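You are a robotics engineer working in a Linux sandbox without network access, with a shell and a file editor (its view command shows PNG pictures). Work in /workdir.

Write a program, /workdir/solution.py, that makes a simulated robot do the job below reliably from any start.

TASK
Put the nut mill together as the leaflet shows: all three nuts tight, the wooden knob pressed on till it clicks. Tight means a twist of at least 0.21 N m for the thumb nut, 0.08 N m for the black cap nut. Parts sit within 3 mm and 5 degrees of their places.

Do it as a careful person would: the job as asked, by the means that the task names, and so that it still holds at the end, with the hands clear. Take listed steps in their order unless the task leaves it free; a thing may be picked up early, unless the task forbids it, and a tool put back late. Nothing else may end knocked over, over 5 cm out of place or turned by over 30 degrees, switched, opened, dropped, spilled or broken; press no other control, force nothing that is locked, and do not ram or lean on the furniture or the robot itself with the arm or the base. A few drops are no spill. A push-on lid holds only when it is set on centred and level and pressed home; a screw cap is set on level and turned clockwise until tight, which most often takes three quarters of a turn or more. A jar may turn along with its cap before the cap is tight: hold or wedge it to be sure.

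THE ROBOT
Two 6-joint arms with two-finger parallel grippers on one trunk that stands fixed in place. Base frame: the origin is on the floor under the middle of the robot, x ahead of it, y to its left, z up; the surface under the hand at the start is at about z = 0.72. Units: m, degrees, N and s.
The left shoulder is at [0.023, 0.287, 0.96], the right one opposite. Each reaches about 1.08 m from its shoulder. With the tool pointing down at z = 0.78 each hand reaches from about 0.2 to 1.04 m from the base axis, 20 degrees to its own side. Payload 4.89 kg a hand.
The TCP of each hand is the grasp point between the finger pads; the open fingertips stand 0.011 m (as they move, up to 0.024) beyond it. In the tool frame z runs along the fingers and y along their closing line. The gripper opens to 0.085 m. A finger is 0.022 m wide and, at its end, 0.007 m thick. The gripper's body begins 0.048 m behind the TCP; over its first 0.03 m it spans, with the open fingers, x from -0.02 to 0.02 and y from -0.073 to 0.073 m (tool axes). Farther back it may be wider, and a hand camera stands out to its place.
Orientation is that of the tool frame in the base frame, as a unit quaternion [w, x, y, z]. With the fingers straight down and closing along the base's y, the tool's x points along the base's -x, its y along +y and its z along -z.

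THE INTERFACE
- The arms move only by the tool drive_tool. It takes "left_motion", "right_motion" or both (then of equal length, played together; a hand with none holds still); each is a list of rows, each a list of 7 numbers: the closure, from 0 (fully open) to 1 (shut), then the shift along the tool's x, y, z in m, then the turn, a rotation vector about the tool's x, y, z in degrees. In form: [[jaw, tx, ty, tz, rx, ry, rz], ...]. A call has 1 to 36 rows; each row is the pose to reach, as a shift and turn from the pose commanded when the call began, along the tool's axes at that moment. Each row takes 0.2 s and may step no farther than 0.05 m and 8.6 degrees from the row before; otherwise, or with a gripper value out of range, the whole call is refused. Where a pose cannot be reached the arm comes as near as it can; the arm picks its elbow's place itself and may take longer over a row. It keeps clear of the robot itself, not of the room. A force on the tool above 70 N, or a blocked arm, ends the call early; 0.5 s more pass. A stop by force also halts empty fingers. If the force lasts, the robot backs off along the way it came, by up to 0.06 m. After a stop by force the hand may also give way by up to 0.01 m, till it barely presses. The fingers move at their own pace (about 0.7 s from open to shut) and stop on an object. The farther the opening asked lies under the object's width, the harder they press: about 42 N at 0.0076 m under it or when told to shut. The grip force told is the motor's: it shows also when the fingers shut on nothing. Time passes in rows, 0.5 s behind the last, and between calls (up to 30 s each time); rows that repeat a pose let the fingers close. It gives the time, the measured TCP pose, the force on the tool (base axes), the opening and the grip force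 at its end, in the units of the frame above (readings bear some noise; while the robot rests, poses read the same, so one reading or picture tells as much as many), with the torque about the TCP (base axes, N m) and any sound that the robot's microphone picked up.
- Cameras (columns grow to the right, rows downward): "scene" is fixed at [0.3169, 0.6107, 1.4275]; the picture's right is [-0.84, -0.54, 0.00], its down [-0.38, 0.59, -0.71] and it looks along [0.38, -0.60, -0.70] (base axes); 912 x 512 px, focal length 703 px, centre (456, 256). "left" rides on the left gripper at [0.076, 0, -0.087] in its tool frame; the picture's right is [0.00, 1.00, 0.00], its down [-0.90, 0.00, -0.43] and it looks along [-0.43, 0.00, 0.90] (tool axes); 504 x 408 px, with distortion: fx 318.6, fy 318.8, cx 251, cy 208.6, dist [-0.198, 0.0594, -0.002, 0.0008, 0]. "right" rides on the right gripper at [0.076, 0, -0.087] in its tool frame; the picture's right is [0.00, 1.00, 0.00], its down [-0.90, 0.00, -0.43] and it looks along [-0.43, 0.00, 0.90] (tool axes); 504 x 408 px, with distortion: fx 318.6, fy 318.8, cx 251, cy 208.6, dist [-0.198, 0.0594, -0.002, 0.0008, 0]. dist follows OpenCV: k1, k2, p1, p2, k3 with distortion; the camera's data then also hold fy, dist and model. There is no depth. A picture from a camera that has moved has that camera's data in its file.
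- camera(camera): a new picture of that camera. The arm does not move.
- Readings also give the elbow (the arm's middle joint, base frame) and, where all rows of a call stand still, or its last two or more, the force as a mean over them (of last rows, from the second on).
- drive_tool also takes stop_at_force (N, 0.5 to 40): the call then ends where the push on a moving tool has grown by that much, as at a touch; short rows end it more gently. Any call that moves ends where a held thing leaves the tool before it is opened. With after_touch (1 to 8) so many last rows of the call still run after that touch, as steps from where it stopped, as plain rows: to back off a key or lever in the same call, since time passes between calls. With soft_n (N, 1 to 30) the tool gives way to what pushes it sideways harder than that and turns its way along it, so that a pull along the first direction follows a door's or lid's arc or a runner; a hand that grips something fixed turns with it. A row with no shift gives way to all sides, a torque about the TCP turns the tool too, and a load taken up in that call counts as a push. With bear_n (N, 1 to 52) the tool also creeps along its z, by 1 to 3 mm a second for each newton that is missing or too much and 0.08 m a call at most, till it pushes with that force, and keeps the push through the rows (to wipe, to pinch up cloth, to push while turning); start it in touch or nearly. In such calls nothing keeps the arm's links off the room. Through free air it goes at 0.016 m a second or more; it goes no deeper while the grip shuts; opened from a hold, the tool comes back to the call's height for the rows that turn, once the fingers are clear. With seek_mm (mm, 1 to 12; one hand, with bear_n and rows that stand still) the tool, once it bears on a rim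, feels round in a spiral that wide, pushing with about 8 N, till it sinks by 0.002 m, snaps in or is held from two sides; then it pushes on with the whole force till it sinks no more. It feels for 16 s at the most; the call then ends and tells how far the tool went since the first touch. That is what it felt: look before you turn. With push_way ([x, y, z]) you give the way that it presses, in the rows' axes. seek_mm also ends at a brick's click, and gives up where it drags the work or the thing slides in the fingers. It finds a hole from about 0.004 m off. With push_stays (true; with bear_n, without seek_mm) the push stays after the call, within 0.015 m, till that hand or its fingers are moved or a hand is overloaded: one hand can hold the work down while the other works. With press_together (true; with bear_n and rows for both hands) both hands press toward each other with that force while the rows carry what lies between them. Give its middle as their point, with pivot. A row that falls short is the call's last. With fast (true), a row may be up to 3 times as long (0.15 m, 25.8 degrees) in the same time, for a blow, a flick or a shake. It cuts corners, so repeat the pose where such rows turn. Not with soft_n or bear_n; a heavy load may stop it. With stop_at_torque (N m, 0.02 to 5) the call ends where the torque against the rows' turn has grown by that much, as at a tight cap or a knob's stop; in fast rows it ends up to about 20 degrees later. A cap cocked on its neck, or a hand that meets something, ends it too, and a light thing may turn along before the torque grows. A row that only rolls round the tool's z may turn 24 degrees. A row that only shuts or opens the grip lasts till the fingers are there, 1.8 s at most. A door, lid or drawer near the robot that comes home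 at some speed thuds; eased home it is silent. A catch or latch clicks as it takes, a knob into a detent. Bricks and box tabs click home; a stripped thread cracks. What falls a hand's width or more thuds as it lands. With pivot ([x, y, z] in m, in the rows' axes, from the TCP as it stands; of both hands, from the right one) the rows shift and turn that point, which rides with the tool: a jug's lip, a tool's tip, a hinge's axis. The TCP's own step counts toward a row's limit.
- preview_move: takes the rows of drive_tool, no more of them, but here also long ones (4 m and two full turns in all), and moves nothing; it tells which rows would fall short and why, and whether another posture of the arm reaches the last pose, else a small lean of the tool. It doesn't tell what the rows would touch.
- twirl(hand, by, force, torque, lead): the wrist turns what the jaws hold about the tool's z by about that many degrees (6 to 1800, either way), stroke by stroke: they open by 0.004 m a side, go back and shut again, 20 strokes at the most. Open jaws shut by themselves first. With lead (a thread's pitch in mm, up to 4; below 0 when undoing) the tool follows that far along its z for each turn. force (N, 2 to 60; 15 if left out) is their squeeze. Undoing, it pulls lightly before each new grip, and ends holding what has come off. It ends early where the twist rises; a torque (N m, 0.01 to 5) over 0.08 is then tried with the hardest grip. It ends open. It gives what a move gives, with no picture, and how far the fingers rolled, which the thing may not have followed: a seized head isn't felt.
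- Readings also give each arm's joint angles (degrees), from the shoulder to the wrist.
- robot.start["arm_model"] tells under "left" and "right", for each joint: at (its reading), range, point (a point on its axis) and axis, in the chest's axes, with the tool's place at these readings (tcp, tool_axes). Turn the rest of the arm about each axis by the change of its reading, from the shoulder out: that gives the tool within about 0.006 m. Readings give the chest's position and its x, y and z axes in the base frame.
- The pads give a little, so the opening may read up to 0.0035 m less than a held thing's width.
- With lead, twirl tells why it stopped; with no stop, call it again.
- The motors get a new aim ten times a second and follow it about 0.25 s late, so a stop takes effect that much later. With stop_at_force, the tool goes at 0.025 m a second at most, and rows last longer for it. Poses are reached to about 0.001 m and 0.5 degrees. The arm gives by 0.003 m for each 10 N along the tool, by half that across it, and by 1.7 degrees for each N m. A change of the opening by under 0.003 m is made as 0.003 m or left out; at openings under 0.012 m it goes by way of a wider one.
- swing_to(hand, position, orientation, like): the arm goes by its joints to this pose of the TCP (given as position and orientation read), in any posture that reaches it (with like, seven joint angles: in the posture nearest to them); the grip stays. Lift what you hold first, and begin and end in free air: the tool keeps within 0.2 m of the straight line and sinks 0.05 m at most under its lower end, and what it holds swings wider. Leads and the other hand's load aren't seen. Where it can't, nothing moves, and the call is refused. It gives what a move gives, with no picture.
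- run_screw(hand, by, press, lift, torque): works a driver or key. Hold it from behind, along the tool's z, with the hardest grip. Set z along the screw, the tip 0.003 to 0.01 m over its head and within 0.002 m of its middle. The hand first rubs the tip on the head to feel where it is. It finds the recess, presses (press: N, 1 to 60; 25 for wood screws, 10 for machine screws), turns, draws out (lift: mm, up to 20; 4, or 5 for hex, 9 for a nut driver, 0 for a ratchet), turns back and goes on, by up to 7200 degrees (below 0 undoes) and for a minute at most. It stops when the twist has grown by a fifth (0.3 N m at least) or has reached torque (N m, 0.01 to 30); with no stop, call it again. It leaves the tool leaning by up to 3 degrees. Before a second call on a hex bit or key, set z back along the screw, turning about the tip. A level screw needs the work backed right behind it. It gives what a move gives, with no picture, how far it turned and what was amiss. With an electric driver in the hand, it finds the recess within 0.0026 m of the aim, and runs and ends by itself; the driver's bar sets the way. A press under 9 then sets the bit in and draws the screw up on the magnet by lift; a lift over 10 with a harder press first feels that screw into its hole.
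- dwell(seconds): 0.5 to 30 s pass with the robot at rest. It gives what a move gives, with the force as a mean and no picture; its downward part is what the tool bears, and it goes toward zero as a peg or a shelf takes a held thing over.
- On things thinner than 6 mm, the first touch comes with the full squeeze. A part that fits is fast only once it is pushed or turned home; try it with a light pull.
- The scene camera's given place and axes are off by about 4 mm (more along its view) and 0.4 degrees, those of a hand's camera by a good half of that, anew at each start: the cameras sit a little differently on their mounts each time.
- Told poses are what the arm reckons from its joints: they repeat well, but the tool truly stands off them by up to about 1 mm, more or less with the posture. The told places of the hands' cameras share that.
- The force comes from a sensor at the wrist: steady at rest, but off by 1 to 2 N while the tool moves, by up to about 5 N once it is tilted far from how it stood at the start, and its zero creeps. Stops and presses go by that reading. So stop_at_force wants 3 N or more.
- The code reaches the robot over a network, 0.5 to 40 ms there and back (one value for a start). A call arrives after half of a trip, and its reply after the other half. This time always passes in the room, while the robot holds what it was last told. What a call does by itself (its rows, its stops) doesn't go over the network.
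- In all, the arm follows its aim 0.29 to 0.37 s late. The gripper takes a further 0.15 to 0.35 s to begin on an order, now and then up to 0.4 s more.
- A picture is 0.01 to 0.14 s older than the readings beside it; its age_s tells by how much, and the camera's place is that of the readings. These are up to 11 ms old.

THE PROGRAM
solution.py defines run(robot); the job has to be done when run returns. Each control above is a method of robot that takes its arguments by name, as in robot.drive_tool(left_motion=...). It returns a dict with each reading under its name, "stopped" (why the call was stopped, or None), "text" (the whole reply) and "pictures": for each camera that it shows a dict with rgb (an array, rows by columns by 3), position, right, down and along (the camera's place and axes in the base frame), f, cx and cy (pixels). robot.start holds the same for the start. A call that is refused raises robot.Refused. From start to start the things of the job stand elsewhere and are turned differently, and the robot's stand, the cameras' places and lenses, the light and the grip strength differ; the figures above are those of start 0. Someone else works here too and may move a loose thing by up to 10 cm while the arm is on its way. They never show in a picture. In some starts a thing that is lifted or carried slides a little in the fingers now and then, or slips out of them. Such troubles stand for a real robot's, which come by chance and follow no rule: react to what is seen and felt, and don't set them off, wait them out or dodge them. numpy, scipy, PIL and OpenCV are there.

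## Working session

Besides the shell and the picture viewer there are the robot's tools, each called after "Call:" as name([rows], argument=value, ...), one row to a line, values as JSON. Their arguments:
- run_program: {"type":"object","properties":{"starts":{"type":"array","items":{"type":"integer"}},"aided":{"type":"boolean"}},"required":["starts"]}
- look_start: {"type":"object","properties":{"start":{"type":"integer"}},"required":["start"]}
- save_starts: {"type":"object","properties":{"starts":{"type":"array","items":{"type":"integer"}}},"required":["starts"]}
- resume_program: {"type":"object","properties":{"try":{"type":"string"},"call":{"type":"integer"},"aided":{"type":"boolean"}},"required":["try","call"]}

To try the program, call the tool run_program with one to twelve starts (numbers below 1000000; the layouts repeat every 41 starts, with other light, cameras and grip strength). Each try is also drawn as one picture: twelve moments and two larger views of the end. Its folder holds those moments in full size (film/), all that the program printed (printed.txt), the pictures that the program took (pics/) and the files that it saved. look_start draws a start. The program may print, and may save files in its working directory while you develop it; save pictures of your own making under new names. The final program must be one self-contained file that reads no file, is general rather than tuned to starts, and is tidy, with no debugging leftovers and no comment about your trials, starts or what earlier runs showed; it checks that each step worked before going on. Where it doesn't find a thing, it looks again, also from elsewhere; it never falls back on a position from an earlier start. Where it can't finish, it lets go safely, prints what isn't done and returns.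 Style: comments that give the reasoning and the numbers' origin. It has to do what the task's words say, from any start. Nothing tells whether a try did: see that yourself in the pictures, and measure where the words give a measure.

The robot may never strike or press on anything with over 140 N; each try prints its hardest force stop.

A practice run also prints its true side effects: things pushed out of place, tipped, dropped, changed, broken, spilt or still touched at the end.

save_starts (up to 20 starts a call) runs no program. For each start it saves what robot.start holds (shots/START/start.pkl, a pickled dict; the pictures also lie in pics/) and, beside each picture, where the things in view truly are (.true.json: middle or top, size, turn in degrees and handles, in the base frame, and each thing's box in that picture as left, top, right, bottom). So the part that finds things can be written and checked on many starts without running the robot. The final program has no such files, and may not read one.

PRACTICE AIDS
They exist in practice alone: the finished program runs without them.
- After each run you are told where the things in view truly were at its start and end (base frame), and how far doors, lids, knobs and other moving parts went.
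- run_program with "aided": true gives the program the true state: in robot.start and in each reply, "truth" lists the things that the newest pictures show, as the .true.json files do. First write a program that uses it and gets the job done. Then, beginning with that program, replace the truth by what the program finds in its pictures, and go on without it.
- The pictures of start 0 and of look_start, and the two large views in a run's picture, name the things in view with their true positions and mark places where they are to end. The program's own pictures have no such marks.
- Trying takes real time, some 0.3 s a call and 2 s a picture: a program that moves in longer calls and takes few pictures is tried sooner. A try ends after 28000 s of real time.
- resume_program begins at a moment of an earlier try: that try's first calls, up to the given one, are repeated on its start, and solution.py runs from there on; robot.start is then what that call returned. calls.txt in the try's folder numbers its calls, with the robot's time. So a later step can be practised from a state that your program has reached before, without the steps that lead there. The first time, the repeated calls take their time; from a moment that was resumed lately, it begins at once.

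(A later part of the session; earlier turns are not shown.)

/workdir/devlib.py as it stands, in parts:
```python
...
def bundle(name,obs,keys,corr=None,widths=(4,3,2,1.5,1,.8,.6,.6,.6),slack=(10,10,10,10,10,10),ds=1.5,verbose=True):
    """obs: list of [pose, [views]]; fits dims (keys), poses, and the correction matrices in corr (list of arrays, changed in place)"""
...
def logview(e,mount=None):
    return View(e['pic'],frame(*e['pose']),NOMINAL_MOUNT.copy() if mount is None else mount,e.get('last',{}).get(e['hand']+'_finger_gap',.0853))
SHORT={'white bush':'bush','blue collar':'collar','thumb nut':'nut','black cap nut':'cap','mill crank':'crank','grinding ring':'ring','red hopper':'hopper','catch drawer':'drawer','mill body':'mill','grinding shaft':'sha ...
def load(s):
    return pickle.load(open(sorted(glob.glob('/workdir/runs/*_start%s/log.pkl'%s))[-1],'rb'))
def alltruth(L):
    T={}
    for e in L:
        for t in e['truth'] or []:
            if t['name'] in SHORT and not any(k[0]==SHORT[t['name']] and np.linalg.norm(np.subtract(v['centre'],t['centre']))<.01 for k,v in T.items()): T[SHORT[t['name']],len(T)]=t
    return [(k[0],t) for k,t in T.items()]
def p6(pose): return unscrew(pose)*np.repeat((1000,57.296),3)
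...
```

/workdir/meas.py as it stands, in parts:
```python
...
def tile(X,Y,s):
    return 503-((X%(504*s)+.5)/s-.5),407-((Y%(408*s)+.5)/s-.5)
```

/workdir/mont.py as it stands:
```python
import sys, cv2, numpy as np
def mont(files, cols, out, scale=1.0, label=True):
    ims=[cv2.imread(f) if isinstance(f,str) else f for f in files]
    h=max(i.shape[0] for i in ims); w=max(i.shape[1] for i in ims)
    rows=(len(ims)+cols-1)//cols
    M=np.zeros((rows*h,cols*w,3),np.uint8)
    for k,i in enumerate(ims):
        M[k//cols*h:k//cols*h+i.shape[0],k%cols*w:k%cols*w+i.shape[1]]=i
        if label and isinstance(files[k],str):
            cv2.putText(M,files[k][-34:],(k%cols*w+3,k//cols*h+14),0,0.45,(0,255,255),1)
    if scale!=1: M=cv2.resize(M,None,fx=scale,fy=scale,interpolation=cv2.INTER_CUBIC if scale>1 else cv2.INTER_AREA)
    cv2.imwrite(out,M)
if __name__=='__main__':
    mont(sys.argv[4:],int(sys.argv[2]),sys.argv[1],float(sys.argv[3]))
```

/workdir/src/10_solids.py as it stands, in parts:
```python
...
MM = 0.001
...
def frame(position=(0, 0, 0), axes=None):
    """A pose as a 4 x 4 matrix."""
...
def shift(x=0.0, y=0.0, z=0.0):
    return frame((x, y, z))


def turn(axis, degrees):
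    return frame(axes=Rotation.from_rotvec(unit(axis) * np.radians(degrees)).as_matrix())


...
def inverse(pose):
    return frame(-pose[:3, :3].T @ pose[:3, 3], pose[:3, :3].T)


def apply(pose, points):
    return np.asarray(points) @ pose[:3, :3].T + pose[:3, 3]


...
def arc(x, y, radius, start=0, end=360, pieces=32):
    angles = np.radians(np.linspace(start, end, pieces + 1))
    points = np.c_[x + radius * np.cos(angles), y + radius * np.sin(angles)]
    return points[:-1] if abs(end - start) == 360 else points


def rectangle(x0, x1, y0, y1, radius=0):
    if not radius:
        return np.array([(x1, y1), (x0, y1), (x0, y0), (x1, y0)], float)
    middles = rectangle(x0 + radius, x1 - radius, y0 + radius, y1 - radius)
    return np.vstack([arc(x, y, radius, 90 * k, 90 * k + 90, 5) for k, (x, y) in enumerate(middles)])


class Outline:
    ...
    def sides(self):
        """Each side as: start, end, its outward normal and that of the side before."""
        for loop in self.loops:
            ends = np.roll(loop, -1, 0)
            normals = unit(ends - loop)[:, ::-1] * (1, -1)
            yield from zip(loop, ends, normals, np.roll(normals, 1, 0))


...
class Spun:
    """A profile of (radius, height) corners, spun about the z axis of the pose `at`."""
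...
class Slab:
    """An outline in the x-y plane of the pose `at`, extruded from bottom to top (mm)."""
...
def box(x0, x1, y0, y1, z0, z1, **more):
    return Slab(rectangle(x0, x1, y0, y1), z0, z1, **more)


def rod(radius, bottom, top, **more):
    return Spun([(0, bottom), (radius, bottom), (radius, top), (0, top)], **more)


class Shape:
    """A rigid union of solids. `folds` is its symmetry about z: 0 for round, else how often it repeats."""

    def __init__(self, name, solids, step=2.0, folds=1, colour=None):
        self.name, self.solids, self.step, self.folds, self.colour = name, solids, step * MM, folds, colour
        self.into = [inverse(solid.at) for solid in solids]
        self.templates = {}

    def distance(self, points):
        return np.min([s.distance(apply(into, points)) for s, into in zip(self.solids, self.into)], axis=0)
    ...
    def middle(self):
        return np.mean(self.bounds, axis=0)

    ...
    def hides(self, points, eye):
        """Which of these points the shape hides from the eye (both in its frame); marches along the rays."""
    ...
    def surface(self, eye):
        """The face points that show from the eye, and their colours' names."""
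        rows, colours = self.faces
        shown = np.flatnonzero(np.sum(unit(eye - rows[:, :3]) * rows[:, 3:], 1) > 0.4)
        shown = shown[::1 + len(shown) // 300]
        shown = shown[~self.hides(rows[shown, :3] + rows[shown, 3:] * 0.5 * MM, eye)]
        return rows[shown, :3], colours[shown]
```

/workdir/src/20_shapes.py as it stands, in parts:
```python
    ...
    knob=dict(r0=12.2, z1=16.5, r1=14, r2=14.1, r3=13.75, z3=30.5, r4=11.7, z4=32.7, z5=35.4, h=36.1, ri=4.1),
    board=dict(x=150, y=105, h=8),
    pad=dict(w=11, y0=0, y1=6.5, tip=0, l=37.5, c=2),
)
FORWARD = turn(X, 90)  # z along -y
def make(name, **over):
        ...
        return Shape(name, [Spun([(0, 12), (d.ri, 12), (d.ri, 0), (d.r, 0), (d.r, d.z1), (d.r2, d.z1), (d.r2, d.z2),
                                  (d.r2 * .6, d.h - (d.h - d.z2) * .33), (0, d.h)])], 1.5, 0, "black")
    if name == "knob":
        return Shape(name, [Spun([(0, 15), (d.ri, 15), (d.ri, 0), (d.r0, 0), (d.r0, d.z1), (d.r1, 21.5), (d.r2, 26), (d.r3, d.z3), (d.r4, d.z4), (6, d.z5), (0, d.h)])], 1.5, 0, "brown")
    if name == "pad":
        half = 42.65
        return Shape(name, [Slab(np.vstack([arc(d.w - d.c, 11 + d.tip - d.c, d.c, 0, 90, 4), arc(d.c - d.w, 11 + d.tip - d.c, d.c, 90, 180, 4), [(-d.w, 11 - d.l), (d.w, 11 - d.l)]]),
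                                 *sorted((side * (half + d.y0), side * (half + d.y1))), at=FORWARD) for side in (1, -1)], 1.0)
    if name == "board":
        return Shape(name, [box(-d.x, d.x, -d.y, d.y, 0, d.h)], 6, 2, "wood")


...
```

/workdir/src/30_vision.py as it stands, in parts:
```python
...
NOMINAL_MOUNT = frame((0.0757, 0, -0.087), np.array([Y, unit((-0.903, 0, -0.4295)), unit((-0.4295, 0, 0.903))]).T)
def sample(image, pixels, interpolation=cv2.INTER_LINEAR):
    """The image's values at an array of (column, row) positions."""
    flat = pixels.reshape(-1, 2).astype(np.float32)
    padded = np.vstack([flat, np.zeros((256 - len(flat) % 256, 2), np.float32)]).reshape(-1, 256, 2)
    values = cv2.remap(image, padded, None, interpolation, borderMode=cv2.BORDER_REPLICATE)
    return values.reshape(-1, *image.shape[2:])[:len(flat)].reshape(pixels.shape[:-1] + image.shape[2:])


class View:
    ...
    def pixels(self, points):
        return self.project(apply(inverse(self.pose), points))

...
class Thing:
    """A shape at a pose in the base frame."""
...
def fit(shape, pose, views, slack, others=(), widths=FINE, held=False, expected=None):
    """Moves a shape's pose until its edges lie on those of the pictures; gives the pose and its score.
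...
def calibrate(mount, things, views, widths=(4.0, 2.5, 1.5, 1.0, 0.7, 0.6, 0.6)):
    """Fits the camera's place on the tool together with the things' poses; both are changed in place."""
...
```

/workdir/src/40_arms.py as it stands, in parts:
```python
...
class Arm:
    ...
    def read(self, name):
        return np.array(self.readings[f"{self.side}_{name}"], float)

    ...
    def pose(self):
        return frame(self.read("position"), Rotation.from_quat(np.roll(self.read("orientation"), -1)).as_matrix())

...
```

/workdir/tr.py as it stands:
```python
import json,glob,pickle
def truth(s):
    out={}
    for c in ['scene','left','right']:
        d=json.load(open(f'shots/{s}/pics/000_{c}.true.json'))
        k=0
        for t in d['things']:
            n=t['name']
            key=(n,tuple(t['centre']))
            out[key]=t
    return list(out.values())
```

View /workdir/v/a.png

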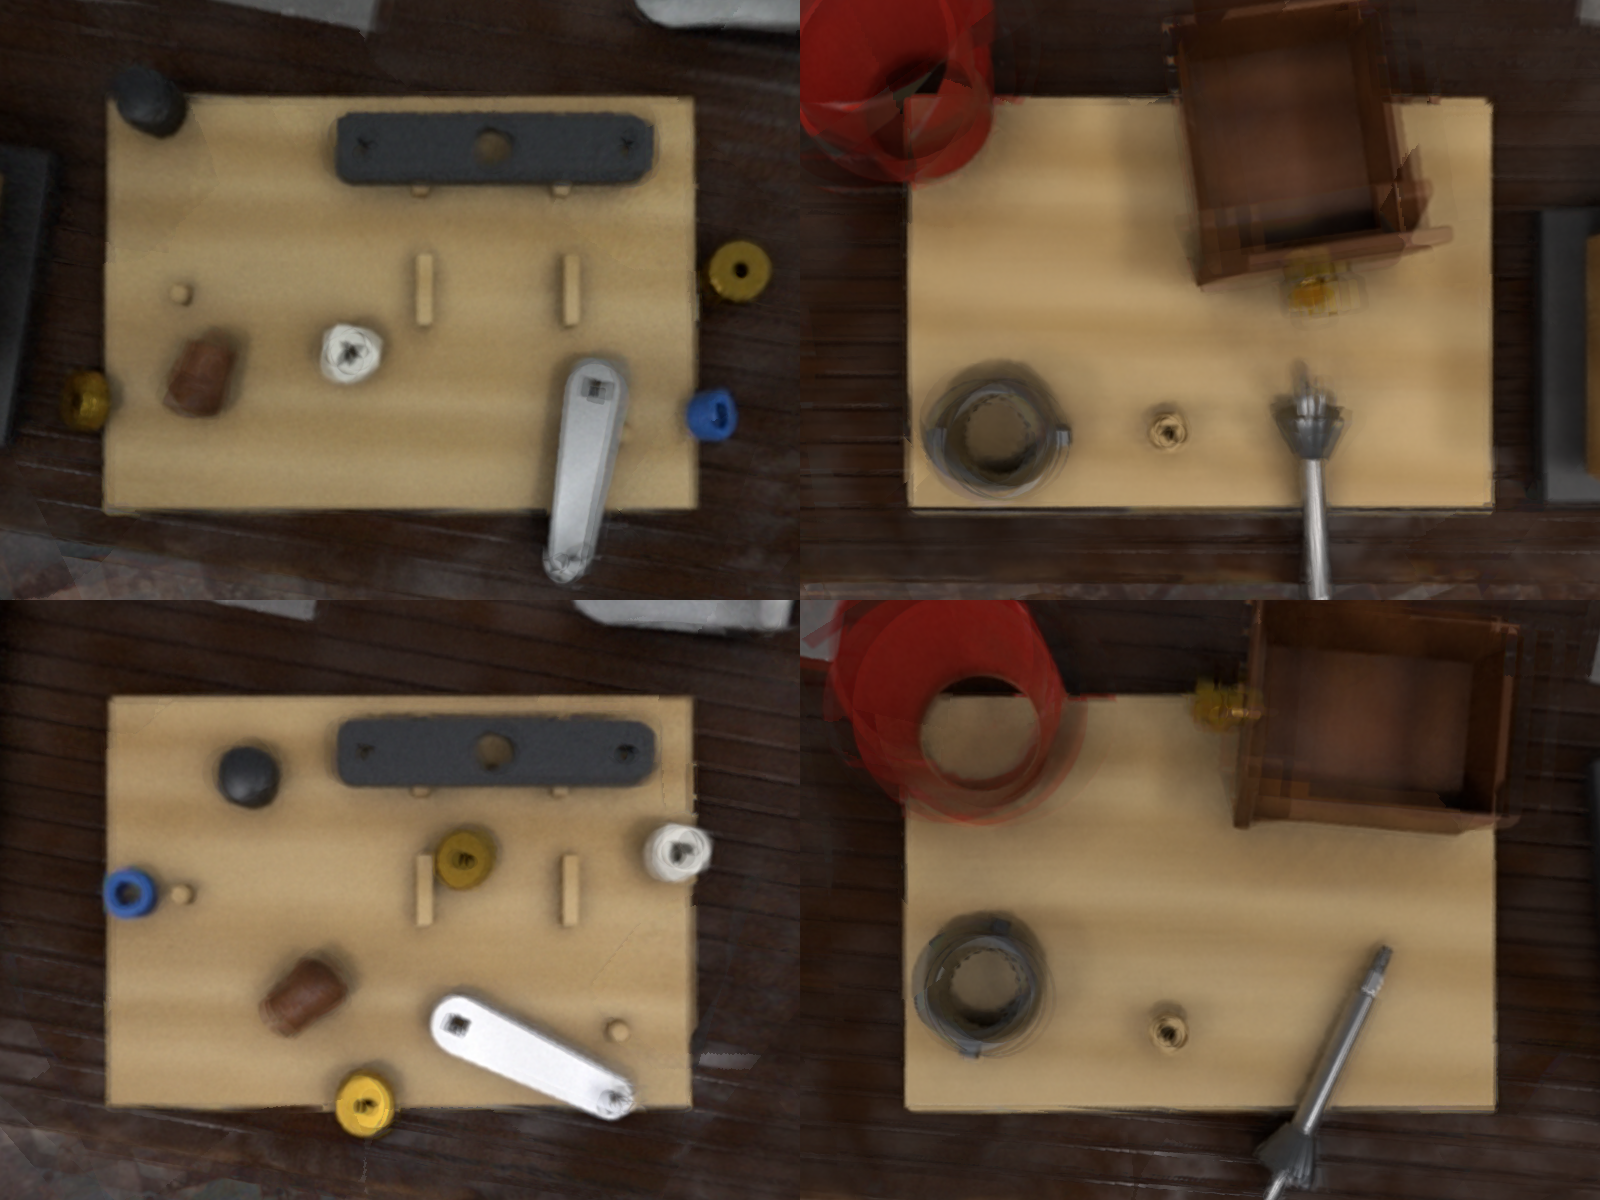

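```bash
cd /workdir && python - <<'E'
import re
s=open('src/20_shapes.py').read()
s=s.replace("""    board=dict(x=150, y=105, h=8),""","""    board=dict(x=150, y=105, h=8),
    rboard=dict(a=12.5, b=85, y=5, l=18, w=4, h=16, c=10, d=80, y2=75, l2=23, p1x=-110, p1y=3, p2x=110, p2y=-65, pr=5, ph=17),
    lboard=dict(x=-16, y=-66, r=9, ri=4.5, h=23),""")
s=s.replace("""    if name == "board":""","""    if name == "rboard":
        return Shape(name, [box(-150, 150, -105, 105, 0, 8), *[box(x - d.w, x + d.w, d.y - d.l, d.y + d.l, 8, d.h) for x in (d.a, d.b)],
            *[box(x - d.w, x + d.w, d.y2 - d.l2, d.y2 + d.l2, 8, d.h) for x in (d.c, d.d)],
            rod(d.pr, 8, d.ph, at=shift(d.p1x * MM, d.p1y * MM)), rod(d.pr, 8, d.ph, at=shift(d.p2x * MM, d.p2y * MM))], 5, 1, "wood")
    if name == "lboard":
        return Shape(name, [box(-150, 150, -105, 105, 0, 8), Spun([(d.ri, 8), (d.r, 8), (d.r, d.h), (d.ri, d.h)], shift(d.x * MM, d.y * MM))], 5, 1, "wood")
    if name == "board":""")
open('src/20_shapes.py','w').write(s)
E
cat > t8.py <<'E'
from devlib import *
for hand,n,keys in(('right','rboard','a b y l w h c d l2 p1x p1y p2x p2y pr ph'),('left','lboard','x y r ri h')):
    obs=[];corr=[]
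    for s in (50,47,41,48,55,52):
        L=load(s); T=alltruth(L)
        t=[t for k,t in T if k==n][0]
        mount=NOMINAL_MOUNT.copy(); vs=[logview(e,mount) for e in L if e['name']=='survey' and e['hand']==hand]
        obs.append([frame((*t['centre'][:2],.72))@turn(Z,t['yaw']),vs]); corr.append(mount)
    bundle(n,obs,keys.split(),corr,widths=(4,2.5,1.5,1,.7,.6,.6))
    for o in obs: print(p6(o[0]))
from tr import truth
import collections
C=collections.defaultdict(list)
for s in range(41):
    T=truth(s); b=[t['centre'][0] for t in T if 'board' in t['name']]; m=[t for t in T if t['name']=='mill body']
    if not b or not m: continue
    for t in T:
        if t['name'] not in SHORT: C[t['name']].append([t['centre'][0]-np.mean(b),t['centre'][1],t['centre'][1]-m[0]['centre'][1],*t.get('size',[0,0,0]),t.get('foot_top_z',[0,0])[1]])
for k,v in C.items(): print(k,len(v),np.min(v,0)[:3],np.max(v,0))
E
time python t8.py
```

```text
rboard a=11.96(0.04) b=84.99(0.04) y=4.86(0.05) l=17.55(0.05) w=3.61(0.02) h=16.04(0.08) c=9.98(0.13) d=80.10(0.13) l2=23.04(0.08) p1x=-110.22(0.09) p1y=2.71(0.09) p2x=109.82(0.08) p2y=-66.38(0.08) pr=4.06(0.04) ph=15.02(0.17) med|r|=0.25
 corr [-1.09  0.17  1.1  -0.12 -0.04 -0.01]
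 corr [-0.73  2.07 -1.49 -0.03  0.02 -0.07]
 corr [-2.02  0.26 -1.67 -0.1   0.17  0.1 ]
 corr [ 1.67  0.57  3.76 -0.32 -0.22 -0.05]
 corr [-0.29  1.48 -1.65 -0.07  0.1  -0.06]
 corr [-0.42  0.32 -1.24 -0.03  0.06 -0.05]
[ 710.52 -400.92  719.03    0.23    0.08  -80.79]
[ 762.78 -436.97  719.77    0.04    0.06  -80.03]
[ 705.13 -387.65  719.68    0.03    0.08  -85.41]
[ 754.95 -358.24  719.57   -0.09    0.08  -89.85]
[ 704.74 -408.46  719.73   -0.03   -0.14  -89.87]
[ 754.67 -257.69  719.24    0.07   -0.03  -89.89]
lboard x=-15.85(0.04) y=-66.34(0.04) r=9.01(0.04) ri=4.27(0.03) h=22.82(0.11) med|r|=0.27
 corr [ 1.85  2.35 -3.87 -0.12 -0.08 -0.05]
 corr [-0.46  2.99  1.46 -0.06 -0.03 -0.09]
 corr [-1.46 -2.07  0.21  0.13 -0.1   0.22]
 corr [-0.33 -0.22 -0.4   0.16  0.14  0.25]
 corr [-0.82  0.03 -2.16 -0.02  0.16 -0.13]
 corr [-1.63 -1.4  -0.18  0.02  0.02  0.01]
[708.03 146.13 719.22  -0.21   0.22 -89.88]
[779.32 142.62 719.32  -0.15  -0.03 -85.26]
[709.55 193.06 718.94  -0.28   0.02 -92.98]
[755.37 192.24 721.01  -0.15  -0.14 -90.19]
[705.13 141.53 719.    -0.4    0.06 -89.88]
[765.58 298.75 719.25  -0.16   0.06 -86.58]
small zip bag 11 [ 0.17 -0.32 -0.2 ] [0.19 0.05 0.04 0.   0.   0.   0.  ]
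flour scoop 4 [ 0.19 -0.53 -0.44] [ 0.22 -0.48 -0.43  0.17  0.06  0.03  0.75]
clear tub 1 [0.25 0.24 0.29] [0.25 0.24 0.29 0.17 0.12 0.06 0.78]
real	0m14.622s
user	0m15.146s
sys	0m1.698s
```

```bash
cd /workdir && cp src/20_shapes.py dev/olddims.py && cat > src/20_shapes.py <<'E'


# ---------------------------------------------------------------- the things
# All sizes are in mm, measured by fitting these solids to close pictures from many sides.
# A part's origin is the middle of its underside as it sits in the finished mill.

def mill_shape():
    key = np.degrees(np.arcsin(4.5 / 26.2))
    bore = np.vstack([arc(0, 0, 26.2, key - 90, 90 - key, 20), [(4.5, 36), (-4.5, 36)],
                      arc(0, 0, 26.2, 90 + key, 270 - key, 20), [(-4.5, -36), (4.5, -36)]])
    walls = [(73.8, 59.8), (-73.8, 59.8), (-73.8, -59.8), (-46.2, -59.8), (-46.2, 55), (46.2, 55), (46.2, -59.8),
             (73.8, -59.8)]
    post = [(0, 92), (6.4, 92), (6.4, 146), (3.9, 146), (3.9, 168.7), (0, 168.7)]
    return Shape("mill body", [
        Slab(rectangle(-94, 94, -74, 74, 3), 0, 10, colour="black"),
        Slab(walls, 10, 55),
        Slab(rectangle(-73.8, 73.8, -59.8, 59.8), 55, 78, [rectangle(-47, 47, -48, 48)]),
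        Slab(rectangle(-76.1, 76.1, -62.1, 62.1, 3), 78, 92, [bore]),
        Spun(post, shift(63 * MM), "steel"), Spun(post, shift(-63 * MM), "steel"),
        box(-47, 47, -8.7, 8.7, 56.5, 61.5, colour="steel"),
        tube(6.2, 8.7, 61.5, 76, colour="steel")], 4, colour="wood")


MILL = mill_shape()
LEFT_BOARD = Shape("hopper board", [
    box(-150, 150, -105, 105, 0, 8), tube(4.3, 9, 8, 23, at=shift(-16 * MM, -66.3 * MM))], 5, colour="wood")
RIGHT_BOARD = Shape("parts board", [
    box(-150, 150, -105, 105, 0, 8),
    *[box(x - 3.8, x + 3.8, y0, y1, 8, 16) for x, y0, y1 in ((12, -13, 23), (85, -13, 23), (10, 52, 98), (80, 52, 98))],
    *[rod(4.1, 8, 16.5, at=shift(x * MM, y * MM)) for x, y in ((-110, 2.7), (110, -66.3))]], 5, colour="wood")
DRAWER = Shape("drawer", [
    Slab(rectangle(-45, 45, -55.3, 54), 0, 40.6, [rectangle(-41, 41, -54.8, 50)]),
    box(-44, 44, -54.3, 53, 0.01, 4), box(-51.8, 51.8, -62.2, -54.3, 0, 45.5),
    Spun([(0, 61.8), (5.5, 61.8), (5.5, 67), (10.8, 71), (10.8, 84.5), (9.3, 86), (0, 86)],
         shift(z=24.5 * MM) @ turn(X, 90), "brass")], 3, colour="brown")
RING = Shape("grinding ring", [
    Spun([(20.2, 0), (24.5, 0), (24.5, 12), (29, 12), (29, 22.3), (27.5, 24), (22.2, 24)]),
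    box(-4, 4, 24, 35, 4.2, 12), box(-4, 4, -35, -24, 4.2, 12)], 2, 2, "steel")
HOPPER = Shape("hopper", [
    Spun([(30, 0), (33.4, 0), (33.4, 11.5), (34.6, 15.5), (49.4, 37.5), (50.6, 41.5), (50.6, 51), (50.1, 51.9),
          (49.05, 52.2), (48, 51.9), (47.5, 51), (47.5, 42), (46.3, 38), (31.2, 16), (30, 12)])], 3, 0, "red")
SHAFT = Shape("grinding shaft", [
    Spun([(0, 0), (4, 0), (4, 15), (15.7, 15), (15.7, 18), (8.2, 39), (6, 40), (6, 114.5), (0, 114.5)]),
    rod(4.9, 114.5, 127), rod(3.75, 127, 140)], 2, 0, "steel")
BRIDGE = Shape("bridge", [
    Slab(rectangle(-77, 77, -16, 16, 9), 0, 8, [arc(0, 0, 9.85), arc(63, 0, 4.5), arc(-63, 0, 4.5)])], 2.5, 2, "black")
NUT = Shape("thumb nut", [
    Spun([(3.85, 0), (8.6, 0), (8.6, 4.2), (14.8, 4.2), (14.8, 15), (3.85, 15)])], 1.5, 0, "brass")
BUSH = Shape("bush", [
    Spun([(6.25, 0), (9.45, 0), (9.45, 7.4), (13.7, 7.4), (13.7, 17.4), (6.25, 17.4)])], 1.5, 0, "white")
COLLAR = Shape("collar", [tube(6.5, 12, 0, 12)], 1.5, 0, "blue")
CRANK = Shape("crank", [
    Slab(np.vstack([arc(0, 0, 14, 87.3, 272.7, 20), arc(85, 0, 10, -87.3, 87.3, 16)]), 0, 12,
         [rectangle(-4.5, 4.5, -4.5, 4.5)]),
    rod(3.9, 12, 27, at=shift(85 * MM))], 2, 1, "steel")
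CAP = Shape("cap nut", [
    Spun([(0, 12), (4, 12), (4, 0), (14.75, 0), (14.75, 13), (12.9, 13), (12.9, 17.8), (7.7, 19.9), (0, 21)])],
    1.5, 0, "black")
KNOB = Shape("knob", [
    Spun([(0, 15), (4.1, 15), (4.1, 0), (12.2, 0), (12.2, 16.5), (14, 21.5), (14.1, 26), (13.75, 30.5), (11.7, 32.7),
          (6, 35.4), (0, 36.1)])], 1.5, 0, "brown")

TABLE_Z = 0.72
BOARD_TOP = 8 * MM
FULL_GAP = 0.0854


def fingertip(gap):
    """How far the fingertips stand beyond the TCP: the fingers swing on links 57.5 mm long."""
    return 0.011 + np.sqrt(0.0575 ** 2 - (0.037 - (FULL_GAP - gap) / 2) ** 2) - 0.044


@functools.cache
def finger_shape(gap_mm):
    """One finger with its linkage (on the +y side), for this opening."""
    half, tip = gap_mm / 2, fingertip(gap_mm * MM) / MM
    knuckle = np.interp(gap_mm, (0, 30, 85), (64, 69, 72)), np.interp(gap_mm, (0, 30, 85), (-62, -72, -92))
    sideways = frame(axes=np.array([Y, Z, X]).T)
    return Shape("finger", [
        Slab([(half + 7.5, tip), (half, tip), (half, tip - 38), (half + 15, tip - 38), (half + 13.5, tip - 4),
              (half + 7.5, tip - 2)], -11, 11, at=sideways),
        Slab([(half + 15, tip - 33), (half + 0.1, tip - 38), (min(half, 15) + 0.1, -48), (0.1, -48), (0.1, -104),
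              (38, -104), (knuckle[0] - 6, knuckle[1] - 9), knuckle, (half + 34, tip - 46)], -19, 19, at=sideways)], 3)
E
python - <<'E'
s=open('/workdir/src/10_solids.py').read()
s=s.replace('''class Shape:
    """A rigid''','''def tube(inner, outer, bottom, top, **more):
    return Spun([(inner, bottom), (outer, bottom), (outer, top), (inner, top)], **more)


class Shape:
    """A rigid''')
open('/workdir/src/10_solids.py','w').write(s)
s=open('/workdir/devlib.py').read()
s+='''
SH=dict(mill=MILL,lboard=LEFT_BOARD,rboard=RIGHT_BOARD,drawer=DRAWER,ring=RING,hopper=HOPPER,shaft=SHAFT,bridge=BRIDGE,nut=NUT,bush=BUSH,collar=COLLAR,crank=CRANK,cap=CAP,knob=KNOB)
def from_truth(n,t): return Thing(SH[n],frame(t['centre'])@turn(Z,t['yaw'])@frame(-SH[n].middle))
STARTS=sorted(int(d.split('start')[1].split('/')[0]) for d in glob.glob('/workdir/runs/01[89]_start*/log.pkl'))
'''
open('/workdir/devlib.py','w').write(s)
E
cat > t9.py <<'E'
from devlib import *
import collections
S=collections.defaultdict(list); REF=[]
for s in STARTS:
    L=load(s); T=alltruth(L)
    for hand,n in(('right','rboard'),('left','lboard')):
        mount=NOMINAL_MOUNT.copy(); vs=[logview(e,mount) for e in L if e['name']=='survey' and e['hand']==hand]
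        b=from_truth(n,dict(T)[n]); m=from_truth('mill',dict(T)['mill'])
        calibrate(mount,[b,m],vs)
        refs=[]
        for v in vs:
            P,c=b.shape.surface(apply(inverse(b.pose),v.pose[:3,3])); px=v.pixels(apply(b.pose,P)); ok=sample(v.unblocked,px)>.99
            refs.append(np.median(sample(v.rgb,px[ok]),0))
        ref=np.median(refs,0); print(s,hand,ref,np.array(refs).sum(1)/ref.sum(),p6(inverse(NOMINAL_MOUNT)@mount))
        parts=[m,b]
        for k,t in T:
            if 'board' in k or k=='mill' or (t['centre'][1]>m.middle[1])!=(hand=='left'): continue
            th=from_truth(k,t)
            if t['tilt']>5:
                if k not in('knob','shaft'): continue
                c=[fit(th.shape,frame(t['centre'])@turn(Z,a)@turn(Y,t['tilt'] if k=='shaft' and t['tilt']>90 else 180-t['tilt'] if k=='shaft' else t['tilt'])@frame(-th.shape.middle),vs[:3],(2,2,2,10,10,10),widths=(4,2,1)) for a in range(0,360,15)]
                th.pose=max(c,key=lambda c:c[1])[0]
            th.pose,sc=fit(th.shape,th.pose,vs,(3,3,3,5,5,5),[m]); 
            if sc>.3: parts.append(th)
            else: print('   low',k,sc)
        for v in vs:
            for th in parts:
                P,c=th.shape.surface(apply(inverse(th.pose),v.pose[:3,3])); P=apply(th.pose,P); px=v.pixels(P); ok=sample(v.unblocked,px)>.99
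                for o in parts:
                    if o is not th: ok&=~o.shape.hides(apply(inverse(o.pose),P),apply(inverse(o.pose),v.pose[:3,3]))
                col=sample(v.rgb,px)
                for cc in set(c): S[th.shape.name+':'+cc].append(np.c_[col[ok&(c==cc)],np.tile(ref,((ok&(c==cc)).sum(),1))])
            g=np.random.uniform((-.19,-.13,0),(.19,.17,0),(1500,3)); g=g[(abs(g[:,0])>.16)|(abs(g[:,1])>.115)]; P=apply(b.pose,g); px=v.pixels(P); ok=sample(v.unblocked,px)>.99
            for o in parts: ok&=~o.shape.hides(apply(inverse(o.pose),P),apply(inverse(o.pose),v.pose[:3,3]))
            S['table:table'].append(np.c_[sample(v.rgb,px)[ok],np.tile(ref,(ok.sum(),1))])
pickle.dump({k:np.vstack(v) for k,v in S.items()},open('colours.pkl','wb'))
E
time python t9.py
```

```text
41 right [151.21 134.43  96.46] [0.99 1.06 0.86 1.01 1.2  0.94] [-1.99  0.27 -1.39 -0.1   0.18  0.05]
41 left [145.81 121.25  86.88] [0.94 0.85 1.08 1.01 1.14 0.99] [-1.16 -2.5   0.17  0.06 -0.15  0.2 ]
42 right [170.78 149.85 102.83] [1.03 0.95 1.01 0.99 1.08 0.86] [ 0.99 -0.42 -5.55  0.19 -0.14  0.16]
42 left [138.55 115.72  81.5 ] [1.11 0.81 1.04 0.84 0.97 1.04] [ 0.06  0.74 -4.04  0.12  0.18 -0.18]
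43 right [138.49 121.92  88.05] [1.17 0.96 1.03 0.95 1.14 0.91] [1.98 1.94 4.15 0.13 0.16 0.04]
43 left [142.34 121.09  85.72] [1.05 1.01 0.99 1.05 0.98 0.83] [ 1.57  1.47  1.67 -0.07  0.34 -0.37]
44 right [153.8  137.97  94.89] [1.   1.01 0.95 1.04 1.01 0.86] [ 0.21 -0.65 -3.37 -0.24  0.03  0.14]
44 left [131.16 109.61  75.31] [1.16 0.93 0.99 1.01 1.07 0.95] [ 0.98 -0.4  -1.77 -0.22 -0.04 -0.17]
45 right [165.44 137.7   97.86] [1.12 1.   0.99 1.   1.   0.96] [ 0.26  0.92 -3.28  0.13  0.46  0.25]
45 left [163.26 141.53 102.48] [1.03 0.83 0.97 1.04 1.03 0.85] [-2.87  1.4  -2.85  0.15  0.19  0.3 ]
   low shaft 0.2892334048513444
46 right [150.47 121.85  83.62] [0.98 1.03 0.95 0.97 1.03 1.02] [-1.88 -0.75 -0.44 -0.2   0.11 -0.12]
46 left [152.43 126.62  88.66] [0.96 0.89 1.08 1.03 1.05 0.96] [-0.68  1.63 -1.74 -0.01  0.07 -0.22]
47 right [156.25 129.48  93.01] [1.11 1.   0.98 1.   1.06 0.96] [-0.84  2.1  -1.49 -0.02  0.03  0.  ]
47 left [142.07 118.83  84.95] [1.13 0.87 0.99 1.01 1.05 0.81] [-0.42  2.97  1.79 -0.07 -0.04 -0.27]
48 right [137.55 111.77  72.69] [1.15 0.96 1.03 0.97 1.09 0.92] [ 2.17  0.16  4.21 -0.38 -0.28  0.06]
48 left [150.07 125.2   82.27] [0.95 0.71 1.1  1.05 1.06 0.9 ] [-0.58  0.01 -0.29  0.2   0.17  0.01]
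49 right [144.22 122.74  83.01] [1.08 0.99 0.99 1.01 1.07 0.92] [-0.79 -1.77  0.19 -0.15  0.15  0.22]
49 left [153.93 124.34  88.99] [1.04 0.75 1.   1.1  1.01 0.98] [-1.82 -0.21 -0.23 -0.21  0.19  0.03]
50 right [139.51 118.1   81.99] [1.09 1.01 0.89 1.   0.99 1.01] [-0.79 -0.27  1.33 -0.19 -0.08 -0.03]
50 left [149.43 122.15  84.06] [1.02 0.85 1.05 1.04 0.98 0.9 ] [ 1.85  2.3  -3.64 -0.13 -0.09 -0.18]
51 right [186.98 159.21 116.53] [1.02 1.   0.9  1.01 1.   0.76] [-0.24  0.45 -5.33 -0.09 -0.2  -0.13]
51 left [177.18 151.86 111.49] [1.01 0.85 1.   1.   1.01 0.81] [-2.06  1.88 -0.13 -0.13  0.38 -0.27]
52 right [142.41 119.97  77.78] [0.98 0.97 1.03 1.01 1.   1.  ] [-0.4   0.38 -1.15 -0.02  0.07  0.02]
52 left [167.83 140.37  93.43] [0.82 0.78 1.01 1.03 1.   1.01] [-1.51 -2.06  0.23 -0.08 -0.   -0.06]
53 right [180.4  150.09 102.08] [1.03 0.98 1.02 0.92 1.05 0.87] [ 1.44 -1.26  0.55  0.17  0.29  0.05]
53 left [143.53 120.42  84.18] [1.03 0.83 1.01 0.99 1.02 0.99] [-0.35  1.9   2.05  0.04  0.09 -0.18]
   low shaft 0.2837232331479622
54 right [160.02 136.37  97.69] [1.06 1.01 0.99 0.96 1.12 0.85] [ 1.55  0.2  -2.25 -0.11  0.16 -0.16]
54 left [158.54 132.05  98.73] [1.09 0.78 0.98 1.05 1.   0.97] [ 0.29 -0.45  0.5  -0.11 -0.09  0.06]
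55 right [164.78 135.    92.61] [1.07 0.97 0.98 1.02 1.04 0.94] [-0.15  1.33 -1.28 -0.09  0.09 -0.07]
55 left [138.78 115.4   79.23] [1.01 0.71 1.02 1.05 0.99 0.88] [-0.8   0.24 -1.97  0.01  0.15 -0.13]
63 right [159.75 138.85  97.  ] [0.97 0.99 1.01 1.01 1.06 0.93] [ 0.21 -1.04 -0.22 -0.14 -0.11  0.36]
63 left [135.87 117.63  81.33] [1.12 0.9  0.95 1.05 1.02 0.97] [-1.34 -0.67  4.51 -0.16  0.12  0.14]
real	2m37.007s
user	3m0.113s
sys	0m0.360s
```

```bash
cd /workdir && cat > t10.py <<'E'
from devlib import *
S=pickle.load(open('colours.pkl','rb'))
def feat(rgb,ref):
    l=np.log(rgb/ref*(150,127,89)+8); return np.c_[l.mean(1),l[:,0]-l[:,1],l[:,1]-l[:,2]]
ims=[]
for k,v in S.items():
    if len(v)<50: continue
    f=feat(v[:,:3],v[:,3:]); print('%-22s'%k,len(v),'med',np.median(f,0),'5',np.percentile(f,5,0),'95',np.percentile(f,95,0))
    H=np.histogram2d(f[:,0],f[:,1],100,[[2.5,5.8],[-.8,1.3]])[0]; H2=np.histogram2d(f[:,2],f[:,1],100,[[-.8,1.5],[-.8,1.3]])[0]
    im=np.vstack([H[::-1],H2[::-1]]); im=cv2.resize((255*(im/im.max())**.4).astype(np.uint8),None,fx=2,fy=2); im=cv2.applyColorMap(im,cv2.COLORMAP_TURBO); cv2.putText(im,k,(2,12),0,.45,(255,255,255),1); ims.append(im)
mont(ims,9,'v/a.png')
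E
python t10.py
```

```text
mill body:wood         9513 med [4.28 0.26 0.48] 5 [3.66 0.18 0.3 ] 95 [5.01 0.32 0.58]
mill body:steel        566 med [4.2  0.23 0.4 ] 5 [ 3.22 -0.01  0.02] 95 [4.83 0.33 0.63]
mill body:black        3903 med [3.54 0.02 0.01] 5 [ 2.86 -0.04 -0.03] 95 [4.43 0.21 0.24]
parts board:wood       19505 med [4.87 0.16 0.32] 5 [4.47 0.12 0.25] 95 [5.04 0.18 0.38]
bridge:black           25607 med [ 4.1  -0.02 -0.02] 5 [ 3.9  -0.05 -0.06] 95 [4.32 0.08 0.13]
bush:white             7978 med [5.26 0.01 0.06] 5 [ 4.32 -0.01  0.03] 95 [5.4  0.08 0.16]
collar:blue            6896 med [ 4.56 -0.31 -0.42] 5 [ 3.59 -0.53 -0.56] 95 [ 4.83 -0.04 -0.18]
thumb nut:brass        23539 med [4.23 0.24 0.94] 5 [3.64 0.03 0.19] 95 [5.34 0.39 1.22]
cap nut:black          13419 med [ 3.99 -0.   -0.01] 5 [ 3.48 -0.05 -0.05] 95 [4.49 0.15 0.27]
knob:brown             17820 med [4.06 0.38 0.36] 5 [3.57 0.25 0.15] 95 [4.52 0.45 0.5 ]
table:table            75076 med [3.69 0.26 0.18] 5 [3.19 0.01 0.  ] 95 [4.64 0.44 0.38]
hopper board:wood      15996 med [4.94 0.15 0.33] 5 [4.35 0.11 0.27] 95 [5.16 0.2  0.4 ]
drawer:brass           618 med [4.12 0.26 1.  ] 5 [3.06 0.09 0.42] 95 [5.28 0.58 1.4 ]
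drawer:brown           21353 med [4.14 0.36 0.3 ] 5 [3.07 0.21 0.13] 95 [4.73 0.55 0.6 ]
hopper:red             16316 med [4.03 0.99 0.26] 5 [3.51 0.55 0.08] 95 [4.52 1.37 0.41]
grinding shaft:steel   18234 med [4.47 0.01 0.04] 5 [ 3.8  -0.05 -0.03] 95 [5.3  0.17 0.31]
crank:steel            14182 med [ 5.28 -0.01  0.  ] 5 [ 4.7  -0.03 -0.05] 95 [5.55 0.04 0.05]
grinding ring:steel    10578 med [4.31 0.   0.05] 5 [ 3.52 -0.06 -0.03] 95 [5.27 0.17 0.39]
```

View /workdir/v/a.png

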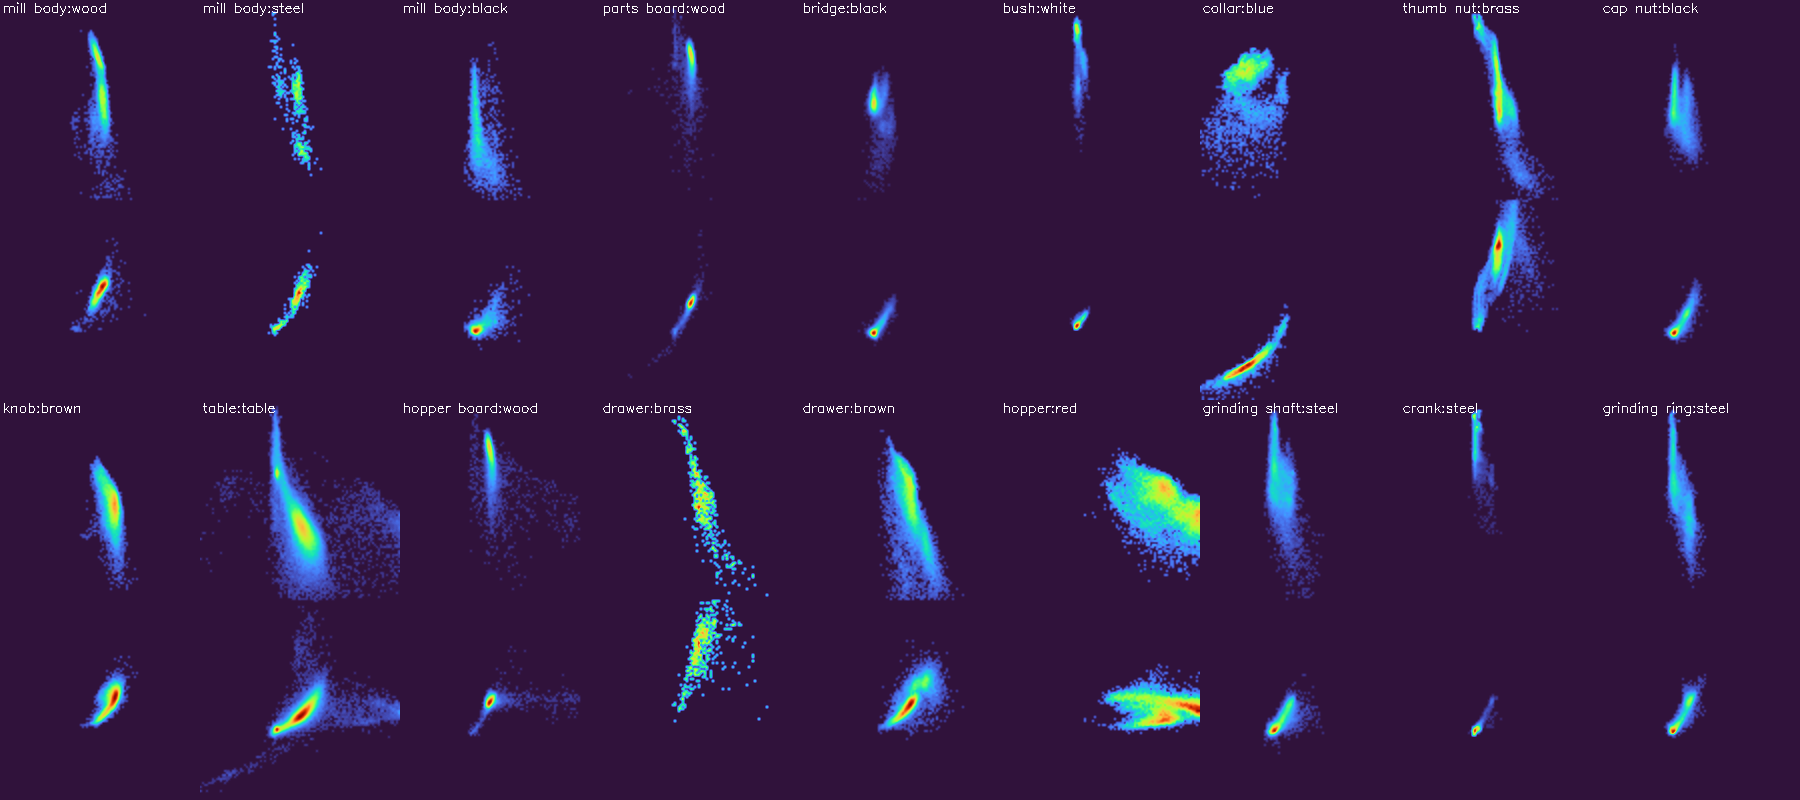

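```bash
cd /workdir && cat > t10.py <<'E'
from devlib import *
S=pickle.load(open('colours.pkl','rb'))
def feat(rgb,ref):
    l=np.log(rgb/ref*(150,127,89)+8); return np.c_[l.mean(1),l[:,0]-l[:,1],l[:,1]-l[:,2]]
G=dict(pine=['parts board:wood','hopper board:wood'],beech=['mill body:wood'],black=['bridge:black','cap nut:black'],white=['bush:white'],blue=['collar:blue'],brass=['thumb nut:brass'],brown=['knob:brown','drawer:brown'],red=['hopper:red'],steel=['grinding shaft:steel','crank:steel','grinding ring:steel'],table=['table:table'])
for k,ks in G.items():
    v=np.vstack([S[a] for a in ks]); f=feat(v[:,:3],v[:,3:]); w=np.ones(len(f))
    for i in range(15):
        m=np.average(f,0,w); C=np.cov(f.T,aweights=w); d=np.sum((f-m)@np.linalg.inv(C)*(f-m),1); w=7/(4+d)
    sd=np.sqrt(np.diag(C)); R=C/np.outer(sd,sd); print(k,m,sd,R[0,1].round(2),R[0,2].round(2),R[1,2].round(2))
E
python t10.py
```

```text
pine [4.89 0.15 0.33] [0.15 0.02 0.03] -0.56 -0.21 0.6
beech [4.38 0.26 0.48] [0.39 0.04 0.07] -0.74 -0.71 0.82
black [ 4.1  -0.01 -0.01] [0.15 0.03 0.05] -0.22 -0.19 0.81
white [5.21 0.01 0.06] [0.22 0.02 0.03] -0.55 -0.65 0.84
blue [ 4.55 -0.32 -0.41] [0.25 0.11 0.08] 0.22 0.32 0.94
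brass [4.3  0.24 0.91] [0.4  0.06 0.19] -0.75 -0.61 0.7
brown [4.12 0.37 0.33] [0.32 0.07 0.11] -0.69 -0.65 0.83
red [4.04 1.04 0.25] [0.28 0.23 0.09] -0.65 -0.48 0.03
steel [4.82 0.01 0.04] [0.48 0.05 0.08] -0.49 -0.59 0.89
table [3.74 0.26 0.18] [0.33 0.09 0.09] -0.8 -0.67 0.86
```

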